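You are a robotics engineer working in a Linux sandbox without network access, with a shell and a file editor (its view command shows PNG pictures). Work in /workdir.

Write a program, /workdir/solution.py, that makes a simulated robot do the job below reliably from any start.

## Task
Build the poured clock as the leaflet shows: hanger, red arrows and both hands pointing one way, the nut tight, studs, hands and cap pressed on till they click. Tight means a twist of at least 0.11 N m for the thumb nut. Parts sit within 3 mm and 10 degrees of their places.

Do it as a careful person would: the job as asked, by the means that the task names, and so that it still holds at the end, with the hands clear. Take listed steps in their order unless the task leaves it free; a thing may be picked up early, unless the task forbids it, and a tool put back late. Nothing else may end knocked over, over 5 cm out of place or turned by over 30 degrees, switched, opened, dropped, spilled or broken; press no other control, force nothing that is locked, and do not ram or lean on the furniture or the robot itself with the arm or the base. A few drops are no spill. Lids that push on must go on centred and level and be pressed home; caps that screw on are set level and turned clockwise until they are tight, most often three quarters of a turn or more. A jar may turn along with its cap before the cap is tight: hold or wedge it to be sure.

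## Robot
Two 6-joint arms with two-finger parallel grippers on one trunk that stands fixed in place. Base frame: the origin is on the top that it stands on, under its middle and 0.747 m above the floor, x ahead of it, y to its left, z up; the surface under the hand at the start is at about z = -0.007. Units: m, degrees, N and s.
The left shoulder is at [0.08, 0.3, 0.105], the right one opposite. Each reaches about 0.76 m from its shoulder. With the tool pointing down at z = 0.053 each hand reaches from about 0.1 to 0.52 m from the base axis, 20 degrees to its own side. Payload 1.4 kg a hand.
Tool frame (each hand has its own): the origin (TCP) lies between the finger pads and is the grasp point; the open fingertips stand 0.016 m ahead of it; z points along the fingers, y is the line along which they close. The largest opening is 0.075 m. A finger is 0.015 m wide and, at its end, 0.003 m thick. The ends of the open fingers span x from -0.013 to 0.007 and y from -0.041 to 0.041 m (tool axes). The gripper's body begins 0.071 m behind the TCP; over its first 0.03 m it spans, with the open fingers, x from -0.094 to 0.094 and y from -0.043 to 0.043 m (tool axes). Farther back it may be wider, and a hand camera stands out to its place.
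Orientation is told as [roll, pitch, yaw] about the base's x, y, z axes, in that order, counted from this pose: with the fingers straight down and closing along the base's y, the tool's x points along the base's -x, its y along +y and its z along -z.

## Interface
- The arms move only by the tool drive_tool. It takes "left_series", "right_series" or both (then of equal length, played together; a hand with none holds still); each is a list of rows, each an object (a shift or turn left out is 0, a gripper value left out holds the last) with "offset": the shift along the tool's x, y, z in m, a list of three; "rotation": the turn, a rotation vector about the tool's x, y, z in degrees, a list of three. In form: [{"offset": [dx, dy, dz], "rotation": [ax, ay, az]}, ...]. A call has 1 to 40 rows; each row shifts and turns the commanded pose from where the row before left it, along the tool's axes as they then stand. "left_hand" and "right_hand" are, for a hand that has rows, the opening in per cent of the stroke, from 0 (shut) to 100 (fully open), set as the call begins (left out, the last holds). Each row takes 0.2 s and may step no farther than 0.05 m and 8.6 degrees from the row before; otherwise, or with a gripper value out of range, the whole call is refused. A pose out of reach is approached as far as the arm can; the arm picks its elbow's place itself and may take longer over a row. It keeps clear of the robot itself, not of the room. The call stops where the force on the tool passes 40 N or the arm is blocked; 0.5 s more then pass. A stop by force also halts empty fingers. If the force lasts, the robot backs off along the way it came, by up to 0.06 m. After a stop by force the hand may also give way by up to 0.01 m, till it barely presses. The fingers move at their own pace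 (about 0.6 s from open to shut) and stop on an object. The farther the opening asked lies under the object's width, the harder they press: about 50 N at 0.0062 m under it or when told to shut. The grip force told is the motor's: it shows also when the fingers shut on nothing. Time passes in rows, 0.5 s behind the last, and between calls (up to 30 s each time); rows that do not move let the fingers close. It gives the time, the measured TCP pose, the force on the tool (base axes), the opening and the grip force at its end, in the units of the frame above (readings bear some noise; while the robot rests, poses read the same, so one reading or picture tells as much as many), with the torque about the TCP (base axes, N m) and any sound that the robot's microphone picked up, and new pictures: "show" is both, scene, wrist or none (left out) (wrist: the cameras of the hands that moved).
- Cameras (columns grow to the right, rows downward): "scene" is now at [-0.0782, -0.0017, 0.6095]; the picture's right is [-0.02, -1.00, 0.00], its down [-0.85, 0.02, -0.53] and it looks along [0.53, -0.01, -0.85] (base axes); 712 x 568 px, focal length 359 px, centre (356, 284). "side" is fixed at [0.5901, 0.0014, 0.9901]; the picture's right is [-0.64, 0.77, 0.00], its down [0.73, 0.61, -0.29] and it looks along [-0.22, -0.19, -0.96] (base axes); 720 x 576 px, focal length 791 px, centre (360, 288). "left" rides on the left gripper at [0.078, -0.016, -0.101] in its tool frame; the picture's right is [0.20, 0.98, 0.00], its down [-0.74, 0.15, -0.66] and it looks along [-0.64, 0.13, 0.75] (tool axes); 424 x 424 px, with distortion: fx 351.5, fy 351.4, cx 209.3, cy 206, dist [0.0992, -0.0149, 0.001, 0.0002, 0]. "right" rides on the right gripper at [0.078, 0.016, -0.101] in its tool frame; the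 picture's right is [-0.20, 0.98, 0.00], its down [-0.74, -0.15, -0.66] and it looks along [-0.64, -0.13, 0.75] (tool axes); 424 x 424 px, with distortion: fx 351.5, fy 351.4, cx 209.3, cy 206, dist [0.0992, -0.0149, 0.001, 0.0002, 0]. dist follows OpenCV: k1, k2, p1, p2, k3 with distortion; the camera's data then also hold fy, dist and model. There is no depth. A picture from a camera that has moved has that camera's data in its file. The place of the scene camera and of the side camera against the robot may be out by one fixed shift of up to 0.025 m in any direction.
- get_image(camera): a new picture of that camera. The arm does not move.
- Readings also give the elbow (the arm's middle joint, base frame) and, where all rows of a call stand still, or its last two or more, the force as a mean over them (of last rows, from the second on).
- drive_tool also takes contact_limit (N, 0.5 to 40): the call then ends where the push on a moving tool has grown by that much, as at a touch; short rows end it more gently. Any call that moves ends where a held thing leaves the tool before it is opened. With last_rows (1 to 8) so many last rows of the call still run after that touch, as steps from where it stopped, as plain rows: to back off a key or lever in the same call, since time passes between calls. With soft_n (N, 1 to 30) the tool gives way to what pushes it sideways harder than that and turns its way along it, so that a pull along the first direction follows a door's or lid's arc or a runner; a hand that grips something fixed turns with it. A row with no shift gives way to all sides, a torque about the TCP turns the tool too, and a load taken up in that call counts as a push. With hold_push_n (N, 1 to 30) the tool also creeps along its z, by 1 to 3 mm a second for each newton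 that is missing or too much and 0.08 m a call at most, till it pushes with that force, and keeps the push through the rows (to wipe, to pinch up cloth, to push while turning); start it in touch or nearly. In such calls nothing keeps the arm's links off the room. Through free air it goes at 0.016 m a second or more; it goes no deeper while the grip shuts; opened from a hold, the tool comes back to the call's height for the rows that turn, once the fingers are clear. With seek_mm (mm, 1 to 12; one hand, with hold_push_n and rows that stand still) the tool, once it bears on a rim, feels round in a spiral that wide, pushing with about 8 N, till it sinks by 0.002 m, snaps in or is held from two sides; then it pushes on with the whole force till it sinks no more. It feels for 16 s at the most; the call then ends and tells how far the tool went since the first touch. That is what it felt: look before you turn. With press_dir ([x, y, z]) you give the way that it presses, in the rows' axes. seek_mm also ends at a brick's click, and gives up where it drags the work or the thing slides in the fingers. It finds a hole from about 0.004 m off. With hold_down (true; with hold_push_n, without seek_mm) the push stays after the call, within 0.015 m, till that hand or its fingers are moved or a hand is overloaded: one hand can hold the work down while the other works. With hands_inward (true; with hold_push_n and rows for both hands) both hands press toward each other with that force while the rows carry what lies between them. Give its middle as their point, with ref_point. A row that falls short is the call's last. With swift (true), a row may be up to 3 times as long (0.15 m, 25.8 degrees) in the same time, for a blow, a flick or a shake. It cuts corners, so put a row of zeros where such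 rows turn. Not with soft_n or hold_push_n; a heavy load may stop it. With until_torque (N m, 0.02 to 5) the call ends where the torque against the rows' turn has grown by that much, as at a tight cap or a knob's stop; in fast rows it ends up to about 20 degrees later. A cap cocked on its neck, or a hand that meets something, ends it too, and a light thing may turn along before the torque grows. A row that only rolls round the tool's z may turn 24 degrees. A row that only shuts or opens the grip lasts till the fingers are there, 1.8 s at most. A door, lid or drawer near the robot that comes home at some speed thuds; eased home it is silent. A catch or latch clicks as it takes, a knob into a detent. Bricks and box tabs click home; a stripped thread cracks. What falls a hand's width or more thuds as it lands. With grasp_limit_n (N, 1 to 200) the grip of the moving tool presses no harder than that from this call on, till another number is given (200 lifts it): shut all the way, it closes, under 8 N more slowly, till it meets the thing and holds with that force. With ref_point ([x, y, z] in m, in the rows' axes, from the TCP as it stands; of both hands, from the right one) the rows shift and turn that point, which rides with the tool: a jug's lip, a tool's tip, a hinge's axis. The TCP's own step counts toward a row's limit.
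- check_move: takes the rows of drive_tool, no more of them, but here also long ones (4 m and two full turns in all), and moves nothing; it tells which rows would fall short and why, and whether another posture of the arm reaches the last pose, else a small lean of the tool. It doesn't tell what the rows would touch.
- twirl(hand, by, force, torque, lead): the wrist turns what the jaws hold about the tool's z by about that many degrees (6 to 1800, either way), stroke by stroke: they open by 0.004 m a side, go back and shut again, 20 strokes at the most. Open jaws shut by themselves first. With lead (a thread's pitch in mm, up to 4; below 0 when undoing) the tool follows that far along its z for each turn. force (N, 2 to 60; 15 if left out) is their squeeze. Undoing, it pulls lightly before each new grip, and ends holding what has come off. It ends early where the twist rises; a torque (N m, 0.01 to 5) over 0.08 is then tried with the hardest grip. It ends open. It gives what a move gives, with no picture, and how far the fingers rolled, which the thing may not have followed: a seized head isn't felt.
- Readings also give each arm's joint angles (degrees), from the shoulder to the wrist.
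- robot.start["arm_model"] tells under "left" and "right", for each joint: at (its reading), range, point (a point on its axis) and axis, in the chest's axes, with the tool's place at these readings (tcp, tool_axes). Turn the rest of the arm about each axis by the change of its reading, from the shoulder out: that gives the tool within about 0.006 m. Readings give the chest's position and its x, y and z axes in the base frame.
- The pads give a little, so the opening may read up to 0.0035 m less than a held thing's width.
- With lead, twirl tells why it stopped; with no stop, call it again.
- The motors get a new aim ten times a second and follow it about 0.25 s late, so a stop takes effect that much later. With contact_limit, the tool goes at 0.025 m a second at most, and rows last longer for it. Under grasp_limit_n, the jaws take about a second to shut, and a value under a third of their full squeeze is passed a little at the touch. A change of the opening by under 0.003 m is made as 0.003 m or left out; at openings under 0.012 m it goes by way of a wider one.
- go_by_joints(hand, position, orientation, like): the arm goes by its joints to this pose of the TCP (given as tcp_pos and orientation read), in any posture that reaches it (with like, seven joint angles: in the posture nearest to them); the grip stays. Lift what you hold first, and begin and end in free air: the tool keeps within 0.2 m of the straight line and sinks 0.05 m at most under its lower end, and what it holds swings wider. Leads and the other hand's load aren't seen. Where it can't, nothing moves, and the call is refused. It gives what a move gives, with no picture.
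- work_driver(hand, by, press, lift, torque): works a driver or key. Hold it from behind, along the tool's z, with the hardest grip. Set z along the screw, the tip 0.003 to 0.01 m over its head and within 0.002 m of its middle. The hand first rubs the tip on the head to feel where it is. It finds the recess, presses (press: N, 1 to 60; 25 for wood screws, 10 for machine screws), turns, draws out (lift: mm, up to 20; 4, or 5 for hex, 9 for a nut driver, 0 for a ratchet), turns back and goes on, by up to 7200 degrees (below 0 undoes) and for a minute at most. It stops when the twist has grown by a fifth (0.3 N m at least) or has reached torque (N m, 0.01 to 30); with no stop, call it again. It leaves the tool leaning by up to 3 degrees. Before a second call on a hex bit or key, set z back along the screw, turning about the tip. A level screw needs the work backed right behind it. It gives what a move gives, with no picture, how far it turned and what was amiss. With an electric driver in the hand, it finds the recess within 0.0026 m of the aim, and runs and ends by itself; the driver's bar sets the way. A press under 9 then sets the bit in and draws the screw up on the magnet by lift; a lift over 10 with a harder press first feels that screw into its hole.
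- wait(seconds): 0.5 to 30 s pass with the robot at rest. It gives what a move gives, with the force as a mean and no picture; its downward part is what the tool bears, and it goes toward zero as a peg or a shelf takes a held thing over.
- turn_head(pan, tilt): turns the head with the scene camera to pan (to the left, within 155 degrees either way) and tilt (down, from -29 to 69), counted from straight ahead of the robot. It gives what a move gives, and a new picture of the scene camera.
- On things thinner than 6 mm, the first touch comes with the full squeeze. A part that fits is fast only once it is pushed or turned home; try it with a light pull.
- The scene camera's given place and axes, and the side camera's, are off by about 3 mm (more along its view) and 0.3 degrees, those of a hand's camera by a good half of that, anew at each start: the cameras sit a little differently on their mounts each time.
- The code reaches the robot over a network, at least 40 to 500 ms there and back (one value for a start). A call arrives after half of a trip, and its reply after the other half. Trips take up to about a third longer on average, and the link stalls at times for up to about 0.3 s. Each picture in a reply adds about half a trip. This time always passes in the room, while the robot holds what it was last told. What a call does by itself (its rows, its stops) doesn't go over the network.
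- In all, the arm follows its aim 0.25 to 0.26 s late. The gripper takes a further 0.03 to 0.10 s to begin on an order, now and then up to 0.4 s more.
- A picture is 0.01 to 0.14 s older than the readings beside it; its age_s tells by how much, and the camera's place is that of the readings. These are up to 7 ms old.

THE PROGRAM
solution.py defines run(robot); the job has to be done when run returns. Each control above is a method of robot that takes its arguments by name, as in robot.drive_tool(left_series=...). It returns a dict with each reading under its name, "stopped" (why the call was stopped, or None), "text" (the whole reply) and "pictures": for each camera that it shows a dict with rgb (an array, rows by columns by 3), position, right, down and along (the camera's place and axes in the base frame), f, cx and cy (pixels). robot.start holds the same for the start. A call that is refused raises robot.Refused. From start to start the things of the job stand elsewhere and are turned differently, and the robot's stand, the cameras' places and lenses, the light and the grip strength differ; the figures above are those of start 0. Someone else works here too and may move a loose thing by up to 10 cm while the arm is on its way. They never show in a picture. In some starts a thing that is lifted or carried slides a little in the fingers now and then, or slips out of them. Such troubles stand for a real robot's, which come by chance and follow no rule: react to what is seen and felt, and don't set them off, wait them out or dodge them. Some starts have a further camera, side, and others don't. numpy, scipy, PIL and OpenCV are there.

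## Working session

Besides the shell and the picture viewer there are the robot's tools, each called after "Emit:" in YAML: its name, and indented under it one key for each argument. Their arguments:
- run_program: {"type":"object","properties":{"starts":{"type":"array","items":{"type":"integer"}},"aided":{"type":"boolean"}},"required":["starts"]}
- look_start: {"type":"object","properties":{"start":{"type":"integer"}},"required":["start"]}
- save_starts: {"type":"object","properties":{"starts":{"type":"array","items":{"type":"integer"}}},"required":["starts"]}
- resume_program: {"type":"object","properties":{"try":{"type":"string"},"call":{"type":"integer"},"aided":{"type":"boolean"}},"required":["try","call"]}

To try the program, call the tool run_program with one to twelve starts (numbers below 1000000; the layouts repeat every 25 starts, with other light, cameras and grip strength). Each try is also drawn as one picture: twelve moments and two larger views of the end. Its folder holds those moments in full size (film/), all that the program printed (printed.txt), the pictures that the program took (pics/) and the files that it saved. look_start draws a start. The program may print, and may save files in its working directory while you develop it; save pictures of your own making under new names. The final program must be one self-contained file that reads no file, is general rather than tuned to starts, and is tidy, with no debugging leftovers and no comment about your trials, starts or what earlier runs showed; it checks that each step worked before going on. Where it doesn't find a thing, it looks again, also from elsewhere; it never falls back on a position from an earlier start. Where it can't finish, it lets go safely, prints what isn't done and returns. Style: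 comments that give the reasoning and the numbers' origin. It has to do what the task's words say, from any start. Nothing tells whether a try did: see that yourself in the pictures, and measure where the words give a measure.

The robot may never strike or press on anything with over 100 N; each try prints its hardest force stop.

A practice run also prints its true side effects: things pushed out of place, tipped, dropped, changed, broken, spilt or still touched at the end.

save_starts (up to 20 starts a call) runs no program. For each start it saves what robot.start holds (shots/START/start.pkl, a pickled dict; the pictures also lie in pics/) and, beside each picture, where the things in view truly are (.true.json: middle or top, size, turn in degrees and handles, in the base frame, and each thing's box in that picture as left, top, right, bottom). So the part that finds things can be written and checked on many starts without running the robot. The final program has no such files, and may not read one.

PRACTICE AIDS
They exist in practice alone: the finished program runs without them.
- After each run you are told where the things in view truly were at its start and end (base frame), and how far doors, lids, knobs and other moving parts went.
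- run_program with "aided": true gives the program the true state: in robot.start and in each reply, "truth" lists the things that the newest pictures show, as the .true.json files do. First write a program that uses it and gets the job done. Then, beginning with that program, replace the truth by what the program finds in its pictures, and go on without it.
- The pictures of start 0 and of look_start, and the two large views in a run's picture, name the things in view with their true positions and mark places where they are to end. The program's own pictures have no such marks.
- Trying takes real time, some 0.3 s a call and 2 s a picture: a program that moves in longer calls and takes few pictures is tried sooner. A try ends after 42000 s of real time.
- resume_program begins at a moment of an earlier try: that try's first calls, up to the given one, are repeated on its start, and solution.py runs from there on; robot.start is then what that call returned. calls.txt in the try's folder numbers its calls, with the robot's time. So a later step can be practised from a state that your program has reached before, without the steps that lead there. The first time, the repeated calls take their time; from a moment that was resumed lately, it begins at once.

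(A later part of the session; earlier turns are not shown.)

```bash
cd /workdir/src; cat k_job.py; cat c_belief.py; cd /workdir/runs/081_start86; grep -n -B25 -A22 TROUBLE log.txt | cut -c1-220 | head -90
```

```text
# ------------------------------------------------------------------ the job

class Job(Handler):
    def is_home(self, part):
        """Whether the part sits in its seat, within about half of what the task allows."""
        for seat in self.seats(part):
            error = inv(seat.local) @ part.within(seat.parent)
            if part.name == "thumb nut":            # anywhere on the thread
                error[Z, 3] = max(error[Z, 3], 0)
            if (norm(error[:3, 3]) < 2 and tilt_of(error) < 6 * DEG and part.parent is seat.parent
                    and (part.name in ROUND + ("dial",) or abs(yaw_of(error)) < 4 * DEG)):
                return True
        return False

    def pick_up(self, part, seats):
        """Takes the part. Gives the stations of its way, or None if it has to be taken anew."""
        if abs(part.pose[Z, Z]) < 0.5:
            self.tell_ends(part)
        stations, cost, arm, grip = self.plan(part, seats)
        awkward = cost == np.inf or part.name != "dial" and abs(grip[Z, Y]) > ASKEW
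        if awkward and part.parent is self.kit["board"] and not self.pulled and (pull := self.plan_pull(part)):
            self.pull_board(*pull)
            return self.pick_up(part, seats)
        far = all(norm(part.middle[:2] - each.axis) > FAR - 100 * awkward for each in self.arms)
        if part.name in KNOBS and (far or cost == np.inf) and (scoop := self.plan_scoop(part)):
            (arm, grip), awkward = scoop, True
        elif cost == np.inf:
            raise Trouble(f"no hand can take the {part.name}")
        self.failed.append((arm, part.pose @ grip))
        (self.take_dial if part.name == "dial" else self.take)(part, arm, grip)
        self.failed.clear()
        log_truth(part), checkpoint(self, "held " + part.name)  #dev
        return None if awkward else stations

    def carry(self, part, regrasp):
        """Brings the part to its seat, or one station nearer to it. With regrasp, a part that
        is in a hand already is set down first."""
        seats = self.seats(part)
        if isinstance(part.parent, Arm):
            stations = None if regrasp else seats
        else:
            stations = self.pick_up(part, seats)
        arm = part.parent
        station, local = self.choose_place(
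            arm, stations or self.plan(part, seats, detour=True)[0][len(seats):])
        if not station:
            station, local = self.choose_place(arm, self.plan(part, seats, detour=True)[0])
        self.put(arm, station, local)
        if station.is_seat and part.name in PRESSED and part not in self.done:
            self.press_again(part, station)
        log_truth(part), checkpoint(self, "put " + part.name)  #dev

    def press_again(self, part, seat):
        """The grip in which the part came was too slanted or too deep to press it home."""
        _, cost, arm, grip = self.plan(part, [seat])
        if cost < np.inf:
            self.grasp(part, arm, raised(grip, 0.7))
            arm.clicked = False
            self.press(arm)
        if part not in self.done:
            raise Trouble(f"the {part.name} did not click")
        self.let_go(arm, seat)

    def note_fall(self, arm):
        """A part that has left the fingers is first looked for right below them."""
        part, arm.held, movement = arm.held, None, self.kit["movement"]
        print(f"the {part.name} has left the fingers")
        pose, (parent, z) = upright(part.pose), self.support(part.pose[:3, 3], part)
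        if part.name not in ("movement", "stud") and norm((pose - movement.pose)[:2, 3]) < 4:
            parent, z = movement, movement.pose[Z, 3] + SEATS[part.name][0] + 2.5   # on the shaft
        pose[Z, 3] = z
        part.put(parent, inv(parent.pose) @ pose, doubt(6, 0.3 + 2 * (parent is movement), 0.5, 10))

    def withdraw(self):
        """Gets the hands out of whatever they were doing."""
        for arm in self.arms:
            if arm.held and not self.holds(arm, arm.held):
                self.note_fall(arm)
            if not self.is_parked(arm):
                with contextlib.suppress(Stopped):
                    if not arm.held:
                        arm.set_opening(arm.opening + 12)
                        if abs(arm.pose[Z, Y]) > 0.7 and norm(self.kit["dial"].middle - arm.pose[:3, 3]) < 100:
                            self.back_out(arm)
                    self.rise(arm, 35)
                    arm.resync()
                if joint_room(arm.aim) < 6 * DEG:       # near its end a joint can hold the arm fast
                    arm.drive([np.clip(arm.aim, RANGES[0] + 10 * DEG, RANGES[1] - 10 * DEG)] * 3)
                    arm.resync()

    def mount(self, part):
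        troubles = 0
        for _ in range(14):
            try:
                if self.unsure:
                    self.withdraw()
                    self.locate(self.kit["holder"])
                    if not isinstance(part.parent, Arm) and part not in self.done:
                        self.locate(part)
                    self.unsure = False
                if part in self.done:
                    return
                if part.name in PRESSED or not self.is_home(part):
                    self.carry(part, regrasp=troubles % 3 == 2)
                    continue
                if part.name == "dial":
                    self.align_dial(-2 * DEG)
                elif part.name == "thumb nut":
                    self.tighten()
                self.done.append(part)
            except FAULTS as trouble:
                print(trouble)
                if not isinstance(trouble, Trouble): log(traceback.format_exc())  #dev
                log("TROUBLE", trouble)  #dev
                self.unsure, troubles = True, troubles + 1
                checkpoint(self, "trouble")  #dev
                if troubles > 6:
                    break
                if troubles > DEV.patience: break  #dev
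        raise Trouble(f"the {part.name} could not be put in its place")

    def clear_hands(self):
        """Sets down what a hand still holds, and takes both hands out of the way."""
        for arm in self.arms:
            with contextlib.suppress(*FAULTS):
                self.withdraw()
                if part := arm.held:
                    self.put(arm, *self.choose_place(arm, self.rests(part, self.seats(part)[0])))
            with contextlib.suppress(*FAULTS):
                if arm.held:
                    self.withdraw()
                    self.lay_aside(arm)
            with contextlib.suppress(*FAULTS):
                self.park(arm)

    def build(self):
        parts = [thing for name in SEATS for thing in self.things if thing.name == name]
        try:
            if self.kit["holder"].parent: self.survey = int  #dev
            for _ in range(3):
                try:
                    self.survey()
                    break
                except FAULTS as trouble:
                    print(trouble)
                    log("TROUBLE", traceback.format_exc())  #dev
                    self.withdraw()
            else:
                raise Trouble("the kit was not found")
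            checkpoint(self, "surveyed")  #dev
            for part in parts:
                if part.name == DEV.until: break  #dev
                self.unsure |= not part.parent
                self.mount(part)
        except FAULTS as trouble:
            if not isinstance(trouble, Trouble): log(traceback.format_exc())  #dev
            print(f"Stopping: {trouble}.")
        self.clear_hands()
        left = [part.name for part in parts if part not in self.done]
        print("Not done: " + ", ".join(left) if left else "The clock is built.")


def run(robot):
    Job(robot).build()
# ------------------------------------------------------------------ what is known, and how well

def doubt(xy=0.0, z=0.0, tilt=0.0, yaw=0.0, lying=np.eye(4)):
    """Standard deviations of a pose, in the axes of a thing that lies so. Angles in degrees."""
    return abs([[xy, xy, z], [tilt * DEG, tilt * DEG, yaw * DEG]] @ lying[:3, :3]).ravel()


class Belief:
    """One Kalman filter over all unknowns, so that what a picture tells of one thing also
    corrects the arm that took it and everything that arm has seen before."""

    def __init__(self):
        self.mean = np.zeros(0)
        self.cov = np.zeros((0, 0))

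    def add(self, sigmas):
        index = len(self.mean) + np.arange(len(sigmas))
        self.mean = np.pad(self.mean, (0, len(index)))
        self.cov = np.pad(self.cov, (0, len(index)))
        self.fade(index, 0, sigmas)
        return index

    def fade(self, index, kept, sigmas):
        """These unknowns keep that share of their value and get fresh noise."""
        scale = np.ones(len(self.mean))
        scale[index] = kept
        self.mean = self.mean * scale
        self.cov = self.cov * np.outer(scale, scale)
        self.cov[index, index] += np.square(sigmas)

    def gain(self, rows):
        """Kalman gain for measurement rows that are scaled to unit noise."""
        spread = self.cov @ rows.T
        return spread @ inv(rows @ spread + np.eye(len(rows)))

    def update(self, rows, misses):
        gain = self.gain(rows)
        self.mean = self.mean + gain @ misses
        cov = self.cov - gain @ (rows @ self.cov)
        self.cov = (cov + cov.T) / 2


class Frame:
    """A pose that is known, with some doubt, relative to a parent frame."""

    def __init__(self, belief, parent, local, sigmas):
        self.belief, self.parent, self.local = belief, parent, local
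        self.index = belief.add(sigmas)

    def state(self):
        """The pose in base axes and its twist for a change of each unknown."""
        if self.parent:
            base, slopes = self.parent.state()
        else:
            base, slopes = np.eye(4), np.zeros((6, len(self.belief.mean)))
        error = self.belief.mean[self.index]
        slopes[:, self.index] = adjoint(base @ self.local @ shift(*error[:3]))
        return base @ self.local @ twist(error), slopes

    @property
    def pose(self):
        return self.state()[0]

    def seen_from(self, other):
        """The pose in the other's axes, with the slopes in its own."""
        (pose, slopes), (base, base_slopes) = self.state(), other.state()
        return inv(base) @ pose, adjoint(inv(pose)) @ (slopes - base_slopes)

    def within(self, other):
        return inv(other.pose) @ self.pose

    def put(self, parent, local, sigmas):
        """Forgets where it was."""
        self.parent, self.local = parent, local
        self.belief.fade(self.index, 0, sigmas)

    def loosen(self, sigmas, axes=None):
        """Adds doubt along its own axes, or along those of another pose."""
        modes = adjoint(np.eye(4) if axes is None else inv(self.pose) @ axes) * sigmas
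        self.belief.cov = self.belief.cov.copy()
        self.belief.cov[np.ix_(self.index, self.index)] += modes @ modes.T

    def hand_over(self, parent, step=np.eye(4)):
        """From now on it moves with another parent; what is known of it is kept. A step in
        its own axes corrects a pose that was taken for a look-alike."""
        local, slopes = self.seen_from(parent)
        self.parent, self.local = parent, local @ step
        change = np.eye(len(self.belief.mean))
        change[self.index] = adjoint(inv(step)) @ slopes
        self.belief.cov = change @ self.belief.cov @ change.T
        self.belief.mean = self.belief.mean.copy()
        self.belief.mean[self.index] = 0


class Thing(Frame):
    def __init__(self, belief, name, shape):
        super().__init__(belief, None, np.eye(4), doubt())
        self.name, self.shape = name, shape

    @property
    def middle(self):
        return apply(self.pose, self.shape.middle[None])[0]

    @property
    def root(self):
        """The lowest thing of the pile that this one is part of."""
        return self.parent.root if isinstance(self.parent, Thing) else self

    def rests_on(self, other):
        parent = self.parent
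        return parent is other or isinstance(parent, Thing) and parent.rests_on(other)
808-   p228:  dial(124 0.94 0.9 m1.4) move(54 0.80 0.5 m0.8) thum(55 0.85 0.9 m2.5) stud(43 1.00 0.6 m0.4) stud(39 0.82 0.9 m0.4)
809-  c630 r 3r at [451.7 141.1  57.1] lag [-1.8 -0.8  2.3] F [2. 1. 0.] op 10.4   
810-   p229:  dial(120 0.90 0.9 m1.3) thum(95 0.80 0.9 m1.1) thum(93 0.80 0.9 m0.6) move(55 0.71 0.5 m0.9) stud(40 0.88 0.9 m0.4) stud(29 1.00 0.6 m0.6) stee!(20 0.25 0.5 m1.0)
811-   miss [-0.91 -0.61  1.61]
812-  c632 r 5r at [451.6 140.5  49.6] lag [-1.9 -0.6 -6.5] F [1. 1. 1.] op 10.4   
813-   p230:  dial(94 0.78 0.5 m1.2) dial(95 0.84 0.5 m1.1) thum(93 0.85 0.6 m1.3) move!(60 0.63 0.5 m0.6) stud(30 0.90 0.7 m0.5) stud(26 0.96 0.6 m0.1) stee!(21 0.24 0.5 m1.0)
814-   off [0.56 0.67 1.54]
815-  c634 r 3r at [451.6 141.8  49.3] lag [-2.2 -1.6 -7.9] F [2. 1. 3.] op 10.4   
816-   p231:  dial(93 0.76 0.5 m1.1) dial(93 0.80 0.4 m0.9) thum(85 0.86 0.5 m3.7) move(59 0.75 0.5 m1.3) stud(32 0.91 0.7 m0.5) stud(28 0.86 0.6 m1.6) stee!(20 0.15 0.5 m0.6)
817-   off [0.77 1.17 0.84]
818-  c636 r 5r at [448.1 141.9  48.3] lag [-26.6  -1.4 -21.3] F [-1. -4.  0.] op 10.4   
819-  c637 r 5r at [447.1 140.9  47. ] lag [-44.8 -22.2 -57. ] F [ 3. -2.  8.] op 10.4   
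820-  c638 r 5r at [446.1 139.5  44.3] lag [-64.6 -45.  -86.8] F [ 0. -3. 12.] op 10.4   
821-  c639 r 5r at [445.1 137.2  39.9] lag [ -85.7  -68.3 -109.6] F [ 3. -1. 18.] op 10.4   {'heard': 'snap'}
822-   press 20 True 126
823-  c640 r 6r at [452.8 140.   50. ] lag [1.8 1.8 4.5] F [5. 6. 0.] op 10.4   
824-  c641 r 3r at [451.6 141.7  49.6] lag [-0.1  0.3 -0. ] F [ 1.  0. -1.] op 25.5 {'right_hand': 33.333333333333336}  
825-  c642 r 7r at [453.  142.5  90.2] lag [-1.2 -2.3 -5.1] F [-3. -2. -1.] op 25.5   
826-   p232:  dial(84 0.96 0.9 m2.0) stud(45 0.98 0.6 m0.9) stud(47 0.98 0.7 m0.3) move!(21 0.67 0.5 m0.6)
827-   TRUE stud [441. 149.  32.] z [25. 39.] yaw -38.0 tilt 0 | est [454.1 143.8  31.3] yaw 40.2 tilt 0.2
828-== put stud call 643 real 1431s cpu 71s
829-  c645 r 18r at [ 277.2 -303.5  397.4] lag [-1.4 -3.6 -3.5] F [2. 2. 3.] op 25.5   
830-plan hour hand left lean 42 way 26 tip 0 cost 4.3 pick 0.5 1 stations
831-  c647 l 21r at [ 490.1 -144.6   54. ] lag [0.9 1.7 1.2] F [-1.  1.  0.] op 33.7 {'left_hand': 45.333333333333336}  
832-   p233:  hour!(106 0.45 0.2 m1.8) hour!(114 0.58 0.2 m3.8) minu!(92 0.45 0.9 m1.1) minu!(92 0.50 0.9 m1.2) boar!(62 0.58 0.8 m1.2) boar!(55 0.63 0.8 m4.1)
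833:TROUBLE the hour hand is not seen where it should be
834-== trouble call 648 real 1439s cpu 73s
835-  c649 l 3r at [ 490.2 -142.1   54.1] lag [1.3 1.2 1.8] F [-1.  2.  0.] op 45.9 {'left_hand': 60.93333333333333}  
836-  c650 l 12r at [ 471.7 -126.5  113.7] lag [ 0.8  0.6 -0.3] F [-2.  1. -1.] op 45.9   
837-  c651 l 12r at [339.9 176.8 143. ] lag [-1.4  1.7 -1.2] F [ 2. -1.  1.] op 74.7 {'left_hand': 100.0}  
838-   p234:  dial(319 0.92 0.9 m1.4) hold!(97 0.36 0.9 m1.4) thum(64 0.91 0.9 m0.2) stud(27 1.00 0.5 m0.2) stud(24 1.00 0.5 m0.3) move!(23 0.61 0.5 m0.0) stud(22 0.91 0.8 m2.2) stud(18 1.00 0.5 m0.9)
839-  c654 l 6r at [292.4 193.2 109. ] lag [ 0.4  0.6 -2.5] F [0. 1. 1.] op 74.7 {'left_hand': 100.0}  
840-   p235:  dial(307 0.96 0.9 m0.7) hold!(150 0.34 0.8 m2.9) thum(62 0.97 0.5 m0.6) boar(61 0.97 0.8 m1.6) move!(30 0.63 0.5 m0.4) stud(25 1.00 0.4 m0.4) stud(24 0.92 1.0 m1.9) stud!(20 0.80 0.1 m0.6)
841-  c657 l 16r at [379.7 137.  148.1] lag [-0.3 -0.3  0.6] F [-1.  0. -1.] op 74.7 {'left_hand': 100.0}  
842-   p236:  dial(249 0.98 0.8 m1.4) hold!(93 0.39 0.7 m1.3) thum(72 0.94 0.9 m0.2) puck(69 0.78 0.9 m1.4) puck(69 0.72 0.9 m0.6) stud(25 0.92 0.5 m0.4) stud(30 0.93 0.8 m1.4) stud!(22 0.64 0.6 m1.3)
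843-  c659 l 16r at [323.7 182.1 132. ] lag [-1.2  1.1  0.1] F [0. 1. 0.] op 74.7 {'left_hand': 100.0}  
844-   p237:  dial(329 0.95 0.9 m0.8) hold!(100 0.25 1.0 m1.2) thum(65 0.97 0.9 m0.3) stud(30 0.97 0.7 m1.1) stud(23 1.00 0.9 m1.5) stud(22 1.00 0.3 m0.2) boar(20 1.00 0.7 m1.0) move!(23 0.74 0.5 m0.1)
845-  c661 l 5r at [370.4 185.7 109.8] lag [ 0.7 -3.6 -0.7] F [-2.  1. -1.] op 74.7 {'left_hand': 100.0}  
846-   p238:  hold(65 0.86 0.9 m1.2)=4.53 hold!(52 0.13 0.6 m0.3) hold!(79 0.14 0.2 m0.5) hold!(75 0.16 0.1 m0.2)
847-  c663 l 4r at [343.  179.7 141.1] lag [-1.7 -0.5  0.9] F [0. 1. 1.] op 74.7 {'left_hand': 100.0}  
848-   p239:  dial(318 0.87 0.9 m3.8) hold!(92 0.39 0.9 m2.1) thum(62 0.89 0.9 m0.8) move!(24 0.54 0.5 m0.1) stud(26 1.00 0.7 m0.6) stud(21 0.95 0.6 m0.7) stud(20 0.85 0.8 m1.9)
849-  c666 l 6r at [295.5 194.3 105.3] lag [-1.6  0.3  1.4] F [ 2. -2.  1.] op 74.7 {'left_hand': 100.0}  
850-   p240:  dial(309 0.95 0.9 m1.6) hold!(155 0.43 0.8 m3.3) thum(61 0.98 0.6 m0.4) boar(55 0.98 0.8 m0.9) stud(34 0.97 1.0 m2.9) stud(28 1.00 0.5 m0.8) move(30 0.83 0.5 m0.4) stud(21 0.90 0.2 m0.8)
851-  c669 l 16r at [378.8 137.7 149. ] lag [ 0.9 -0.9 -0.2] F [-2.  1. -0.] op 74.7 {'left_hand': 100.0}  
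852-   p241:  dial(244 0.98 0.8 m2.1) hold!(93 0.42 0.7 m1.4) puck(70 0.80 0.9 m1.6) puck(71 0.79 0.9 m0.5) thum(75 0.93 0.9 m0.3) stud(28 0.96 0.8 m0.9) stud(26 1.00 0.3 m0.7) stud(24 0.92 0.5 m0.6) stud(21 0.86 0.5 m0.
853-  c671 l 16r at [323.2 182.1 131.7] lag [-0.9  1.1  0.8] F [ 1. -0.  0.] op 74.7 {'left_hand': 100.0}  
854-   p242:  dial(324 0.95 0.9 m0.6) hold!(100 0.35 1.0 m1.4) thum(60 0.97 0.9 m0.7) stud(37 1.00 1.0 m1.4) stud(26 0.96 0.7 m0.9) stud(22 1.00 0.4 m0.2) move!(20 0.65 0.5 m0.1) boar(20 1.00 0.7 m0.1)
855-  c674 l 15r at [257.  204.2 240.3] lag [-1.7 -0.4  0.5] F [ 1. -0.  2.] op 74.7 {'left_hand': 100.0}  
--
931-   p277:  boar(480 0.69 0.9 m1.9) boar(477 0.92 0.9 m0.7)* minu(82 0.96 0.9 m0.3) hour(70 0.94 0.5 m0.3)
932-  c771 l 14r at [276.  295.5 403.3] lag [-1.6 -0.4 -1.9] F [-0. -1. -1.] op 74.7   
933-  c773 r 15r at [ 475.4 -138.5   71.1] lag [-1.5 -0.4 -3.7] F [-2. -1. -1.] op 75.1 {'right_hand': 100.0}  
934-   p278:  boar(145 0.95 0.9 m1.5) minu(114 0.98 0.9 m0.3) hour(104 0.97 0.3 m0.7)
935-plan hour hand left lean 40 way 0 tip 0 cost inf pick 0.5 7 stations
936-plan pull [-39.41 -14.51   0.  ] 42.0 1.1742302134485632
937-  c775 r 12r at [ 379.3 -103.7   46.7] lag [-0.9  0.1  2.3] F [ 2.  0. -1.] op 42.9 {'right_hand': 57.333333333333336}  
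938-   p279:  boar(250 0.94 0.9 m1.6)
939-  c777 r 3r at [ 379.2 -103.6   29.8] lag [-0.9 -1.4 -3.3] F [-1.  1.  0.] op 35.2 {'right_hand': 46.666666666666664}  
940-   p280:  boar(237 0.90 0.9 m2.3)
941-  c779 r 2r at [ 379.8 -103.6   20.1] lag [-1.  -2.7 -3.7] F [1. 1. 1.] op 35.2   
942-   p281:  boar(223 0.91 0.8 m1.5)
943-   miss [ 0.49 -2.33 -1.31]
944-  c781 r 2r at [ 380.4 -105.    19.1] lag [-1.3 -2.3 -3.2] F [-0.  0.  0.] op 35.2   
945-   p282:  boar(226 0.96 0.8 m1.2)
946-   miss [-0.23 -0.98 -0.46]
947-  c783 r 3r at [ 379.7 -104.8   19.1] lag [-0.4 -0.3 -0.4] F [ 0.  1. -0.] op 24.1 {'grasp_limit_n': 7, 'right_hand': 0.0}  
948-  c784 r 3r at [ 379.9 -104.8   19. ] lag [-0.5 -0.5 -0.3] F [-1. -0. -0.] op 24.1 {'right_hand': 0.0}  
949-  c785 r 18r at [ 344.4 -118.8   19. ] lag [-4.1 -1.9  0.6] F [ 2.  2. -0.] op 24.1 {'grasp_limit_n': 25, 'right_hand': 0.0}  
950-  c786 r 2r at [ 345.7 -120.    19.1] lag [-0.6 -1.3  0.1] F [1. 1. 1.] op 24.1   
951-  c787 r 3r at [ 345.6 -120.    19.6] lag [-0.7 -0.7 -0.7] F [-1. -1. -0.] op 34.8 {'right_hand': 46.666666666666664}  
952-  c788 r 8r at [ 347.9 -120.7   60.3] lag [-0.6 -1.3  2.7] F [-1.  0. -0.] op 34.8   
953-  c789 r 10r at [ 320.  -163.3  137.8] lag [ 0.2 -1.4  2.2] F [ 0.  1. -1.] op 74.7 {'right_hand': 100.0}  
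954-   p283:  boar(457 0.97 0.9 m0.7) hour(59 0.95 0.7 m0.3) minu(42 1.00 0.9 m0.6) hold(20 0.90 0.5 m0.8)
955-plan hour hand left lean 40 way 0 tip 0 cost inf pick 0.4 7 stations
956:TROUBLE no hand can take the hour hand
957-== trouble call 790 real 1631s cpu 102s
958-  c791 r 3r at [ 319.7 -162.8  137.9] lag [ 0.  -0.7 -0.2] F [-1. -0. -1.] op 74.7 {'right_hand': 100.0}  
959-  c792 r 9r at [ 321.2 -162.2  186.4] lag [-1.2 -0.4 -0.8] F [-0. -2. -1.] op 74.7   
960-  c793 r 4r at [ 349.6 -144.8  186.8] lag [ 1.3 -1.2 -1.2] F [-0. -0.  0.] op 74.7   
961-  c795 r 8r at [ 278.2 -307.   394.6] lag [-1.3 -0.   3.2] F [1. 1. 4.] op 74.7   
962-  c797 l 15r at [551.4 171.5 109.5] lag [-0.6 -2.9 -3.2] F [-6.  2. -3.] op 74.7 {'left_hand': 100.0}  
963-   p284:  dial!(83 0.10 0.2 m1.3) dial!(84 0.19 0.2 m3.0) stud!(38 0.42 0.0 m3.3) stud!(37 0.41 0.0 m3.3) hold(23 0.87 0.5 m1.1)
964-  c800 l 13r at [277.4 294.4 398.8] lag [-2.6  0.2  2.4] F [ 0. -0. -3.] op 74.7   
965-  c802 r 11r at [ 320.4 -164.4  134.9] lag [0.1 0.8 0.5] F [-0.  0.  1.] op 74.7 {'right_hand': 100.0}  
966-   p285:  boar(456 0.96 0.9 m1.7) hour(63 0.97 0.7 m0.5) minu(43 0.98 0.9 m0.5) hold(17 0.82 0.5 m0.3)
967-  c804 r 6r at [ 436.4 -152.2   69.3] lag [ 6.9 -3.9 -2.6] F [-2. -2.  0.] op 74.7 {'right_hand': 100.0}  
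968-   p286:  boar(157 0.92 0.9 m1.0) minu(124 0.98 0.9 m0.5) hour(103 0.97 0.2 m0.4)
969-plan hour hand left lean 40 way 0 tip 0 cost inf pick 0.4 7 stations
970:TROUBLE no hand can take the hour hand
971-== trouble call 805 real 1646s cpu 105s
```

```bash
cd /workdir/runs/081_start86; grep -n "hold" log.txt | sed -e 's/^\([0-9]*\): *\(p[0-9]*\):.*\(hold[!(][^)]*)[*]*\).*/\2 \3/' | awk '/^p/' | tr '\n' ';' | cut -c1-5000; echo; sed -n 855,930p log.txt | grep "p2" | cut -c1-170 | tail -22; cat /workdir/src/d_vision.py | sed -n 150,299p
```

```text
p5 hold!(237 0.54 0.6 m0.6);p6 hold(400 0.98 1.0 m2.8);p9 hold(371 0.97 1.0 m2.5);p10 hold(410 0.92 1.0 m2.0);p12 hold(229 0.97 0.9 m0.7);p13 hold(65 0.98 0.8 m1.4);p14 hold(105 0.79 0.8 m0.4);p15 hold(183 0.92 0.8 m1.1);p16 hold(178 0.67 0.8 m0.3);p21 hold(28 0.96 0.7 m2.4);p25 hold(204 0.88 0.9 m0.7);p26 hold(126 0.88 0.8 m0.6);p27 hold(28 0.89 0.5 m0.2);p30 hold(38 0.76 0.5 m0.6);p31 hold(210 0.95 0.8 m1.0);p32 hold(202 0.94 0.9 m1.7);p33 hold(207 0.96 0.9 m0.7);p34 hold(207 0.94 0.9 m0.6);p35 hold(201 0.94 0.9 m1.1);p36 hold(202 0.96 0.9 m1.3);p37 hold(209 0.93 0.9 m0.8);p38 hold(208 0.95 0.9 m2.3);p39 hold(208 0.84 0.9 m3.7);p40 hold(194 0.88 0.9 m1.1);p41 hold(201 0.96 0.9 m1.1);p42 hold(208 0.96 0.9 m0.6);p43 hold(210 0.90 0.9 m2.3);p44 hold(194 0.92 0.9 m3.2);p45 hold(206 0.94 0.9 m0.7);p46 hold(209 0.85 0.9 m2.0);p47 hold(189 0.94 0.9 m2.9);p48 hold(196 0.94 0.9 m0.6);p49 hold(202 0.92 0.9 m1.3);p50 hold(201 0.95 0.9 m1.6);p51 hold(199 0.94 0.9 m2.8);p52 hold(265 0.95 0.9 m0.9);p57 hold(212 0.98 0.8 m1.0);p58 hold(233 0.92 0.9 m1.8);p59 hold(233 0.95 0.9 m1.4);p60 hold(224 0.98 0.9 m0.6);p61 hold(236 0.95 0.9 m1.0);p62 hold(238 0.95 0.9 m1.1);p63 hold(257 0.95 0.9 m0.8);p64 hold(273 0.94 0.9 m1.3);p65 hold(281 0.87 0.9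 m1.0);p66 hold(179 0.96 0.9 m0.8);p72 hold(208 0.97 0.9 m1.4);p73 hold(220 0.93 0.9 m1.5);p74 hold(219 0.93 0.9 m0.8);p75 hold(230 0.96 0.9 m0.6);p76 hold(276 0.95 0.9 m0.9);p77 hold(274 0.94 0.9 m0.9);p78 hold(282 0.94 0.8 m1.7);p79 hold(277 0.92 0.8 m2.0);p80 hold(272 0.96 0.8 m2.5);p81 hold(282 0.91 0.8 m1.7);p82 hold(285 0.95 0.8 m1.4);p83 hold(216 0.96 1.0 m1.1);p87 hold(241 0.95 0.9 m1.4);p88 hold(28 0.89 0.8 m0.9);p89 hold(237 0.95 0.9 m0.2);p91 hold(239 0.96 0.9 m0.3);p93 hold(240 0.95 0.9 m0.3);p95 hold(241 0.96 0.9 m0.2);p97 hold(236 0.96 0.9 m0.1);p103 hold(241 0.97 1.0 m0.2);p104 hold(27 0.85 0.7 m0.9);p105 hold(240 0.95 1.0 m0.2);p107 hold(240 0.96 1.0 m0.1);p109 hold(237 0.97 0.9 m0.2);p112 hold(81 0.78 0.9 m1.6);p113 hold(83 0.77 0.9 m0.4);p114 hold(78 0.82 0.9 m0.4);p115 hold(67 0.82 0.9 m1.1);p116 hold(66 0.80 0.8 m0.6);p117 hold(34 0.91 0.8 m0.4);p118 hold!(86 0.57 0.9 m0.9);p119 hold(145 0.82 0.4 m0.2);p120 hold(229 0.89 0.6 m1.9);p121 hold(133 0.86 0.6 m0.2)*;p122 hold(217 0.86 0.6 m0.8);p123 hold(130 0.85 0.6 m0.1)*;p124 hold(230 0.87 0.6 m0.5);p125 hold(133 0.81 0.7 m0.1);p126 hold(216 0.85 0.6 m0.8);p127 hold(133 0.85 0.5 m0.1);p128 hold(217 0.80 0.6 m0.7);p129 hold(129 0.84 0.4 m0.2);p130 hold(207 0.77 0.7 m1.1);p131 hold(130 0.79 0.4 m0.2);p132 hold(170 0.82 0.4 m0.7);p133 hold(131 0.82 0.4 m0.1);p134 hold(163 0.82 0.4 m0.6);p135 hold(72 0.81 0.4 m1.4);p136 hold(140 0.69 0.6 m1.3);p141 hold(40 0.82 0.5 m1.9);p142 hold(31 0.90 0.6 m1.3);p143 hold(31 0.87 0.6 m1.2);p144 hold(31 0.90 0.6 m0.4);p145 hold(23 0.96 0.7 m0.3);p146 hold(20 0.95 0.7 m0.3);p147 hold(19 1.00 0.6 m0.2);p148 hold!(18 0.22 0.3 m0.7);p149 hold!(18 0.28 0.3 m1.2);p150 hold(43 0.84 0.7 m1.4);p155 hold(30 0.83 0.4 m1.4);p156 hold(21 1.00 0.7 m1.2);p157 hold(18 0.94 0.3 m1.0);p158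 hold(16 1.00 0.5 m0.6);p159 hold(16 0.94 0.5 m1.3);p161 hold!(28 0.32 0.3 m4.7);p162 hold!(70 0.39 0.7 m2.3);p163 hold!(39 0.44 0.7 m2.3);p164 hold!(37 0.38 0.7 m2.0);p165 hold!(39 0.38 0.7 m1.8);p166 hold!(43 0.37 0.7 m1.9);p167 hold(53 0.85 0.7 m2.9);p168 hold(34 0.82 0.7 m1.7);p169 hold(30 0.83 0.7 m1.1);p170 hold(48 0.92 0.7 m1.4);p171 hold(30 0.83 0.7 m1.1);p172 hold(44 0.86 0.7 m0.9);p173 hold(40 0.88 0.7 m0.7);p174 hold(44 0.86 0.7 m0.9);p175 hold(28 0.86 0.7 m0.4);p176 hold(33 0.94 0.7 m0.4);p177 hold(48 0.90 0.7 m1.8);p178 hold(40 0.85 0.7 m0.6);p179 hold(30 0.83 0.7 m0.5);p180 hold(44 0.86 0.7 m0.8);p181 hold(33 0.85 0.7 m0.4);p182 hold(43 0.91 0.7 m0.5);p183 hold(36 0.86 0.7 m0.6);p184 hold(45 0.89 0.7 m0.5);p185 hold(36 0.89 0.4 m0.5);p186 hold(40 0.90 0.7 m0.6);p187 hold(30 0.90 0.6 m0.5);p188 hold(43 0.93 0.7 m0.8);p189 hold(30 0.93 0.4 m0.3);p190 hold(37 0.92 0.7 m1.6);p195 hold(188 0.71 0.7 m1.2);p196 hold(177 0.72 0.8 m0.9);p197 hold(172 0.60 0.8 m1.8);p198 hold(172 0.65 0.8 m1.2);p199 hold(183 0.78 0.7 m1.0)*;p200 hold(79 0.81 0.5 m0.6)*;p201 hold(71 0.80 0.5 m0.4);p202 hold(69 0.81 0.5 m0.4);p203 hold(69 0.86 0.5 m0.3);p204 hold(68 0.85 0.5 m0.4);p205 hold(80 0.79 0.5 m0.4);p206 hold(45 0.82 0.9 m2.5);p207 hold(43 0.79 0.9 m2.4);p208 hold(45 0.82 0.9 m2.5);p209 hold(44 0.84 0.9 m1.6);p210 hold(43 0.84 0.9 m1.1);p211 hold(45 0.84 0.9 m0.4);p212 hold!(50 0.52 0.9 m2.2);p213 hold(70 0.79 0.5 m1.0);p214 hold(52 0.83 0.7 m1.2);p215 hold(51 0.80 0.6 m0.9);p217 hold(63 0.75 0.6 m1.3);p218 hold!(92 0.58 0.5 m1.2);p219 hold(91 0.65 0.5 m1.1);p220 hold!(91 0.63 0.5 m0.7);p221 hold!(100 0.53 0.5 m1.1);p222 hold!(100 0.46 0.5 m1.0);p223 hold(55 0.69 0.5 m2.5);p234 hold!(97 0.36 0.9 m1.4);p235 hold!(150 0.34 0.8 m2.9);p236 hold!(93 0.39 0.7 m1.3);p237 hold!(100 0.25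 1.0 m1.2);p238 hold!(75 0.16 0.1 m0.2);p239 hold!(92 0.39 0.9 m2.1);p240 hold!(155 0.43 0.8 m3.3);p241 hold!(93 0.42 0.7 m1.4);p242 hold!(100 0.35 1.

   p255:  dial(308 0.97 0.9 m0.8) hold!(159 0.48 0.8 m3.3) boar(58 1.00 0.8 m0.2) thum(59 0.95 0.6 m0.3) stud(31 0.97 0.9 m1.3) move!(28 0.71 0.5 m0.2) stud(27 1.00 0.5 m
   p256:  dial(247 0.97 0.8 m1.7) hold!(91 0.43 0.7 m1.5) puck(73 0.81 0.9 m1.0) puck(74 0.81 0.9 m0.5) thum(70 0.93 0.9 m0.3) stud(33 0.94 0.7 m0.4) stud(29 1.00 0.3 m0.
   p257:  dial(324 0.95 0.9 m0.5) hold!(100 0.42 1.0 m2.0) thum(64 0.98 0.9 m0.2) stud(37 0.95 0.9 m0.7) stud(28 0.96 0.5 m0.6) move!(27 0.52 0.5 m0.2) stud(21 1.00 0.5 m
   p258:  hold(173 0.92 0.6 m0.2)=2.78 hold!(62 0.39 0.2 m0.6) hold!(61 0.54 0.2 m0.4) hold!(169 0.44 0.4 m0.4)
   p259:  dial(316 0.90 0.9 m3.5) hold!(97 0.56 1.0 m2.0) thum(71 0.90 0.9 m0.4) stud(33 0.91 0.8 m1.5) stud(29 1.00 0.6 m0.1) stud(23 1.00 0.6 m0.4) move!(21 0.67 0.5 m0
   p260:  dial(310 0.97 0.9 m0.9) hold!(149 0.48 0.8 m2.9) thum(60 0.97 0.5 m0.4) boar(61 0.95 0.8 m0.7) stud(37 0.95 0.9 m1.1) move!(31 0.71 0.5 m0.4) stud(27 1.00 0.4 m
   p261:  dial(242 0.98 0.8 m1.6) hold!(90 0.48 0.7 m1.6) puck(71 0.83 0.9 m1.1) thum(76 0.95 0.9 m0.3) stud(34 0.94 0.8 m0.4) stud(28 1.00 0.2 m0.4) stud(27 0.89 0.6 m0.
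   p262:  dial(322 0.97 0.9 m0.2) hold!(101 0.42 0.9 m2.0) thum(59 0.98 0.9 m0.3) stud(34 1.00 0.9 m0.7) stud(29 0.93 0.5 m0.5) move!(22 0.73 0.5 m0.1) stud(24 1.00 0.4 m
   p263:  boar(298 0.91 0.8 m0.5) minu(116 0.97 1.0 m0.8) hour(84 0.93 1.0 m1.0) hold!(99 0.08 0.2 m0.4) hold!(70 0.13 0.0 m0.3) hold!(87 0.03 0.1 m0.2) hold!(100 0.10 0.
   p264:  boar(44 0.95 0.7 m1.3) cap(18 1.00 1.0 m0.6) hold!(70 0.04 0.2 m0.2) hold!(147 0.02 0.1 m0.7) hold!(46 0.13 0.2 m0.7) hold!(106 0.03 0.1 m0.0)
   p265:  hold(181 0.93 0.9 m1.1)=3.98 hold!(124 0.04 0.3 m0.3) hold!(180 0.44 0.3 m0.7) hold!(186 0.25 0.3 m0.8)
   p266:  dial(323 0.89 0.9 m4.0) hold!(95 0.49 1.0 m2.1) thum(68 0.93 0.9 m0.7) stud(32 0.97 0.8 m1.3) stud(30 1.00 0.6 m0.4) stud(23 1.00 0.6 m0.5) move!(21 0.67 0.5 m0
   p267:  dial(303 0.97 0.9 m1.4) hold!(140 0.48 0.8 m2.4) boar(59 0.95 0.8 m1.3) thum(55 1.00 0.5 m0.4) stud(38 0.95 1.0 m1.4) stud(27 0.96 0.4 m0.6) move!(28 0.68 0.5 m
   p268:  dial(251 0.96 0.8 m2.0) hold!(95 0.55 0.7 m1.8) thum(70 0.96 0.9 m0.2) puck(70 0.76 0.9 m1.6) puck(71 0.79 0.9 m0.5) stud(31 0.90 0.7 m0.5) stud(29 1.00 0.2 m0.
   p269:  dial(327 0.95 0.9 m0.5) hold!(100 0.42 0.9 m2.1) thum(61 0.95 0.9 m0.4) stud(34 0.94 0.9 m0.6) stud(25 1.00 0.7 m0.7) move!(24 0.75 0.5 m0.0) stud(22 1.00 0.3 m
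   p270:  puck(71 0.73 0.9 m0.6) puck(73 0.74 0.9 m0.6) hold!(112 0.05 0.1 m0.8) hold!(90 0.01 0.1 m0.1) hold!(102 0.09 0.1 m0.7) hold!(140 0.02 0.1 m0.2)
   p271:  hold!(68 0.01 0.3 m0.0) hold!(86 0.00 0.1 m0.0) hold!(69 0.00 0.2 m0.0) hold!(60 0.00 0.1 m0.0)
   p272:  hold!(56 0.00 0.1 m0.0) hold!(22 0.00 0.3 m0.0) hold!(32 0.06 0.3 m0.2) hold!(58 0.00 0.2 m0.0)
   p273:  boar(34 0.82 0.8 m1.1) hold!(36 0.14 0.3 m0.3) hold!(65 0.15 0.1 m1.3) hold!(38 0.03 0.2 m0.0) hold!(59 0.03 0.3 m0.3)
   p274:  boar(515 0.96 0.9 m0.9) minu(48 0.98 1.0 m0.1) hour(34 0.94 0.8 m0.5) hold!(89 0.21 0.1 m0.7) hold!(88 0.20 0.3 m0.5)
   p275:  puck(18 0.94 0.8 m0.8) hold(84 0.91 0.5 m0.8)=1.85 hold!(78 0.41 0.3 m0.5) hold!(153 0.10 0.3 m0.7) hold(107 0.82 0.5 m0.6)=1.37
   p276:  dial!(89 0.13 0.4 m1.6) dial!(86 0.15 0.3 m1.9) hold(44 0.70 0.5 m1.8) hold!(38 0.67 0.5 m0.4) stud!(34 0.26 0.0 m1.9) stud!(34 0.24 0.0 m1.8)
        offset = steps[best[1]] + peak[best] * 0.25 * (before[best] - after[best]) / curve
        found = pixels + offset[:, None] * normals
        return offset, np.minimum(contrast[best], 1) * peak[best] * (self.along_edge(found, normals, 0) >= 0)

    def tint_edges(self, name, pixels, normals, reach):
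        """The same for the edge of a knob's tint, which shade does not disturb."""
        outward = np.sign(((pixels - pixels.mean(0)) * normals).sum(1))
        steps = np.arange(-reach - 2, reach + 2.1, 0.5)
        line = pixels[:, None] + np.outer(outward, steps)[..., None] * normals[:, None]
        tint = cv2.remap(self.tints[name], np.float32(line), None, cv2.INTER_LINEAR,
                         borderMode=cv2.BORDER_REPLICATE)
        tint -= tint.min(1, keepdims=True)
        rise = np.clip(tint.max(1, keepdims=True), 0.3, 0.8)
        inside = ramp(tint / rise, 0.3, 0.7)
        offsets = outward * (steps[0] - 0.25 + inside.sum(1) / 2)
        # Against a dark ground the tint spreads by a pixel; a sharp edge there corrects that.
        nudges, sharp = self.nearest_edges(pixels + offsets[:, None] * normals, normals, 1.5)
        return offsets + 0.8 * nudges * (sharp > 0), inside[:, 0] * (1 - inside[:, -1])


def hidden(points, eye, blockers):
    """Which points (base axes) are hidden from the eye by (shape, pose) pairs."""
    out = np.zeros(len(points), bool)
    rays = points - eye
    rays /= norm(rays, axis=1, keepdims=True)
    for shape, pose in blockers:
        size = norm(shape.corners, axis=1).max()
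        near = np.flatnonzero(norm(np.cross(rays, pose[:3, 3] - eye), axis=1) < size)
        ends = apply(inv(pose), np.r_[points[near], [eye]])
        for planes, _ in shape.solids if len(near) else []:
            height = ends @ planes[:, :3].T + planes[:, 3] + 0.15
            start, end = height[:-1], height[-1]
            cut = start / (start - end + 1e-9)
            enter = np.where(start > 0, np.where(end > 0, 9, cut), 0).max(1)
            leave = np.where(end > 0, np.where(start > 0, -9, cut), 1).min(1)
            out[near] |= enter < leave
    return out


class Outline:
    """The edge points and colour spots of a thing that a picture should show."""

    def __init__(self, picture, thing, blockers):
        self.picture, self.thing = picture, thing
        pose, eye = thing.pose, picture.camera.pose[:3, 3]
        # A held thing lies partly before the fingers, so their mask won't do for it.
        masked = thing.parent is not picture.camera.parent
        blockers = [(other.shape, place) for other, place in blockers.items()
                    if other is not thing or len(thing.shape.solids) > 1]
        if not masked and thing.shape.solids:
            blockers.append((thing.parent.shape, thing.parent.pose))
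        edges = thing.shape.edges
        sight = apply(inv(pose), eye[None]) - edges[:, :3]
        left, right = (sight * edges[:, 6:9]).sum(1) > 0, (sight * edges[:, 9:12]).sum(1) > 0
        plain = (sight * (edges[:, 6:9] + edges[:, 9:12])).sum(1) > 0.7 * norm(sight, axis=1)
        edges = edges[(left ^ right) | (plain & (edges[:, 12] > 0))]    # not at a grazing angle
        self.by_tint = thing.name in KNOBS and masked and thing.root.name != "holder"
        if self.by_tint:                # only the silhouette counts
            beside = apply(pose, edges[:, :3] + 0.2 * (edges[:, 6:9] + edges[:, 9:12]))
            edges = edges[~hidden(2 * beside - eye, eye, [(thing.shape, pose)])]
        pixels = picture.project(apply(thing.within(picture.camera), edges[:, :3]))
        # Points closer than 2.5 pixels would tell the same.
        keep = np.unique(np.floor(pixels / 2.5) @ [1, 1e4], return_index=True)[1]
        keep = keep[picture.shows(pixels[keep], masked)]
        self.edges = edges[keep][~hidden(apply(pose, edges[keep, :3]), eye, blockers)]
        spots = thing.shape.spots[:None if len(self.edges) else 0]
        if thing.name in KNOBS:         # its spots lie inside it
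            blockers = [blocker for blocker in blockers if blocker[0] is not thing.shape]
        self.spots = spots[~hidden(apply(pose, spots[:, :3]), eye, blockers)]

    def trace(self, pose):
        """Pixels and normals of the edge points, and the pixels' slopes for the thing's twist."""
        points, project = self.edges[:, :3], self.picture.project
        pixels = project(apply(pose, points))
        along = project(apply(pose, points + 0.01 * self.edges[:, 3:6])) - pixels
        normals = along[:, ::-1] * [1, -1] / (norm(along, axis=1, keepdims=True) + 1e-12)
        slopes = (project(apply(pose @ twist(1e-5 * np.eye(6)), points)) - pixels) / 1e-5
        return pixels, normals, np.moveaxis(slopes, 0, -1)

    def colour_share(self):
        """How well the spots in view have their colours; a half if there are none."""
        pose = self.thing.within(self.picture.camera)
        spots = self.spots[self.picture.shows(self.picture.project(apply(pose, self.spots[:, :3])))]
        return ((self.picture.colour_match(pose, spots, 0) + 0.05)
                / (np.maximum(spots[:, 4], 0).sum() + 0.1))


def rough_fit(outline, riders, random, span):
    """Where the doubt spans several pixels, tries poses drawn from it against ever less
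    blurred edges and colours, within some span (mm and degrees). What rides on the thing
    helps. Gives the change of the mean."""
    picture, thing = outline.picture, outline.thing
    pose, slopes = thing.seen_from(picture.camera)
    cov = slopes @ thing.belief.cov @ slopes.T + np.diag(doubt(0.01, 0.01, 0.01, 0.01) ** 2)
    root = np.linalg.cholesky(inv(inv(cov) + np.diag(doubt(span, 99, 99, span) ** -2)))
    flow = outline.trace(pose)[2].reshape(-1, 6) @ root / np.sqrt(len(outline.edges))
    _, sizes, modes = np.linalg.svd(flow, full_matrices=False)
    if sizes[0] < 1.2:
        return 0
    modes = modes @ root.T
    points, normals, spots = [], [], []
    parts = [outline] + [rider for rider in riders if len(rider.edges)]
    for part in parts:
        local = part.thing.within(thing)
        points.append(apply(local, part.edges[:, :3]))
        normals.append(part.trace(pose @ local)[1])
        spots.append(np.c_[apply(local, part.spots[:, :3]), part.spots[:, 3:]])
    points, normals, spots = (np.concatenate(a) for a in (points, normals, spots))
    some = random.permutation(len(points))[:160]
    count = int(np.clip(40 * np.prod(np.hypot(1, sizes / 6)), 300, 2500))
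    draws = random.normal(0, 1.3, (count, 6))
    draws[0] = 0
    for blur in (7, 4, 4, 2, 2, 1)[0 if sizes[0] > 12 else 2 if sizes[0] > 4 else 3:]:
        poses = pose @ twist(draws @ modes)
        pixels = picture.project(apply(poses, points[some]))
        merit = (picture.along_edge(pixels, normals[some], blur).mean(1) * (1 + 1.2 * blur)
                 + picture.colour_match(poses, spots, blur) / (1 + len(parts))
                 - 0.004 * (draws ** 2).sum(1))
        best = draws[np.argsort(-merit)[:count // 30]]
        nudge = random.normal(0, 1, (count // 2, 6)) / np.hypot(1.5, sizes / (0.5 * blur))
        draws = np.r_[best, np.resize(best, nudge.shape) + nudge]
    return thing.belief.cov @ slopes.T @ inv(cov) @ (best[0] @ modes)


def fine_fit(outline, prior):
    """Pulls the outline onto the picture's edges, as an iterated Kalman update from the mean
    prior. Gives the share of the points that then lie on an edge."""
    picture, thing, belief = outline.picture, outline.thing, outline.thing.belief
    for reach in (4, 3, 2, 1.5):
        pose, slopes = thing.seen_from(picture.camera)
        pixels, normals, flow = outline.trace(pose)
        offsets, strength = (picture.tint_edges(thing.name, pixels, normals, reach) if outline.by_tint
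                             else picture.nearest_edges(pixels, normals, reach))
        rows = np.einsum("nk,nkj->nj", normals, flow)
        misses = offsets + rows @ slopes @ (belief.mean - prior)
        # Blur makes a thing look 0.3 pixels bigger or smaller; that is not taken for distance.
        swell = ((pixels - pixels.mean(0)) * normals).sum(1)
        swell *= 0.3 / (swell.std() + abs(swell.mean()) + 1e-6)
        left = offsets
        for _ in range(3):
            # Edges are found within 0.4 pixels, but only some 60 of them err independently.
            weights = strength / (1 + (left / (0.25 * reach)) ** 2) / (1 + len(rows) / 60) / 0.16
            system = np.c_[swell, rows, misses] * np.sqrt(weights)[:, None]
            small = np.linalg.qr(np.r_[system, np.eye(1, 8), np.zeros((7, 8))], mode="r")[1:7, 1:]
            change = belief.gain(small[:, :6] @ slopes) @ small[:, 6]
            left = misses - rows @ slopes @ change
        belief.mean = prior + change
    belief.mean = prior
    belief.update(small[:, :6] @ slopes, small[:, 6])
    return np.mean((abs(left) < (1 if outline.by_tint else 0.8)) & (strength > 0))
```

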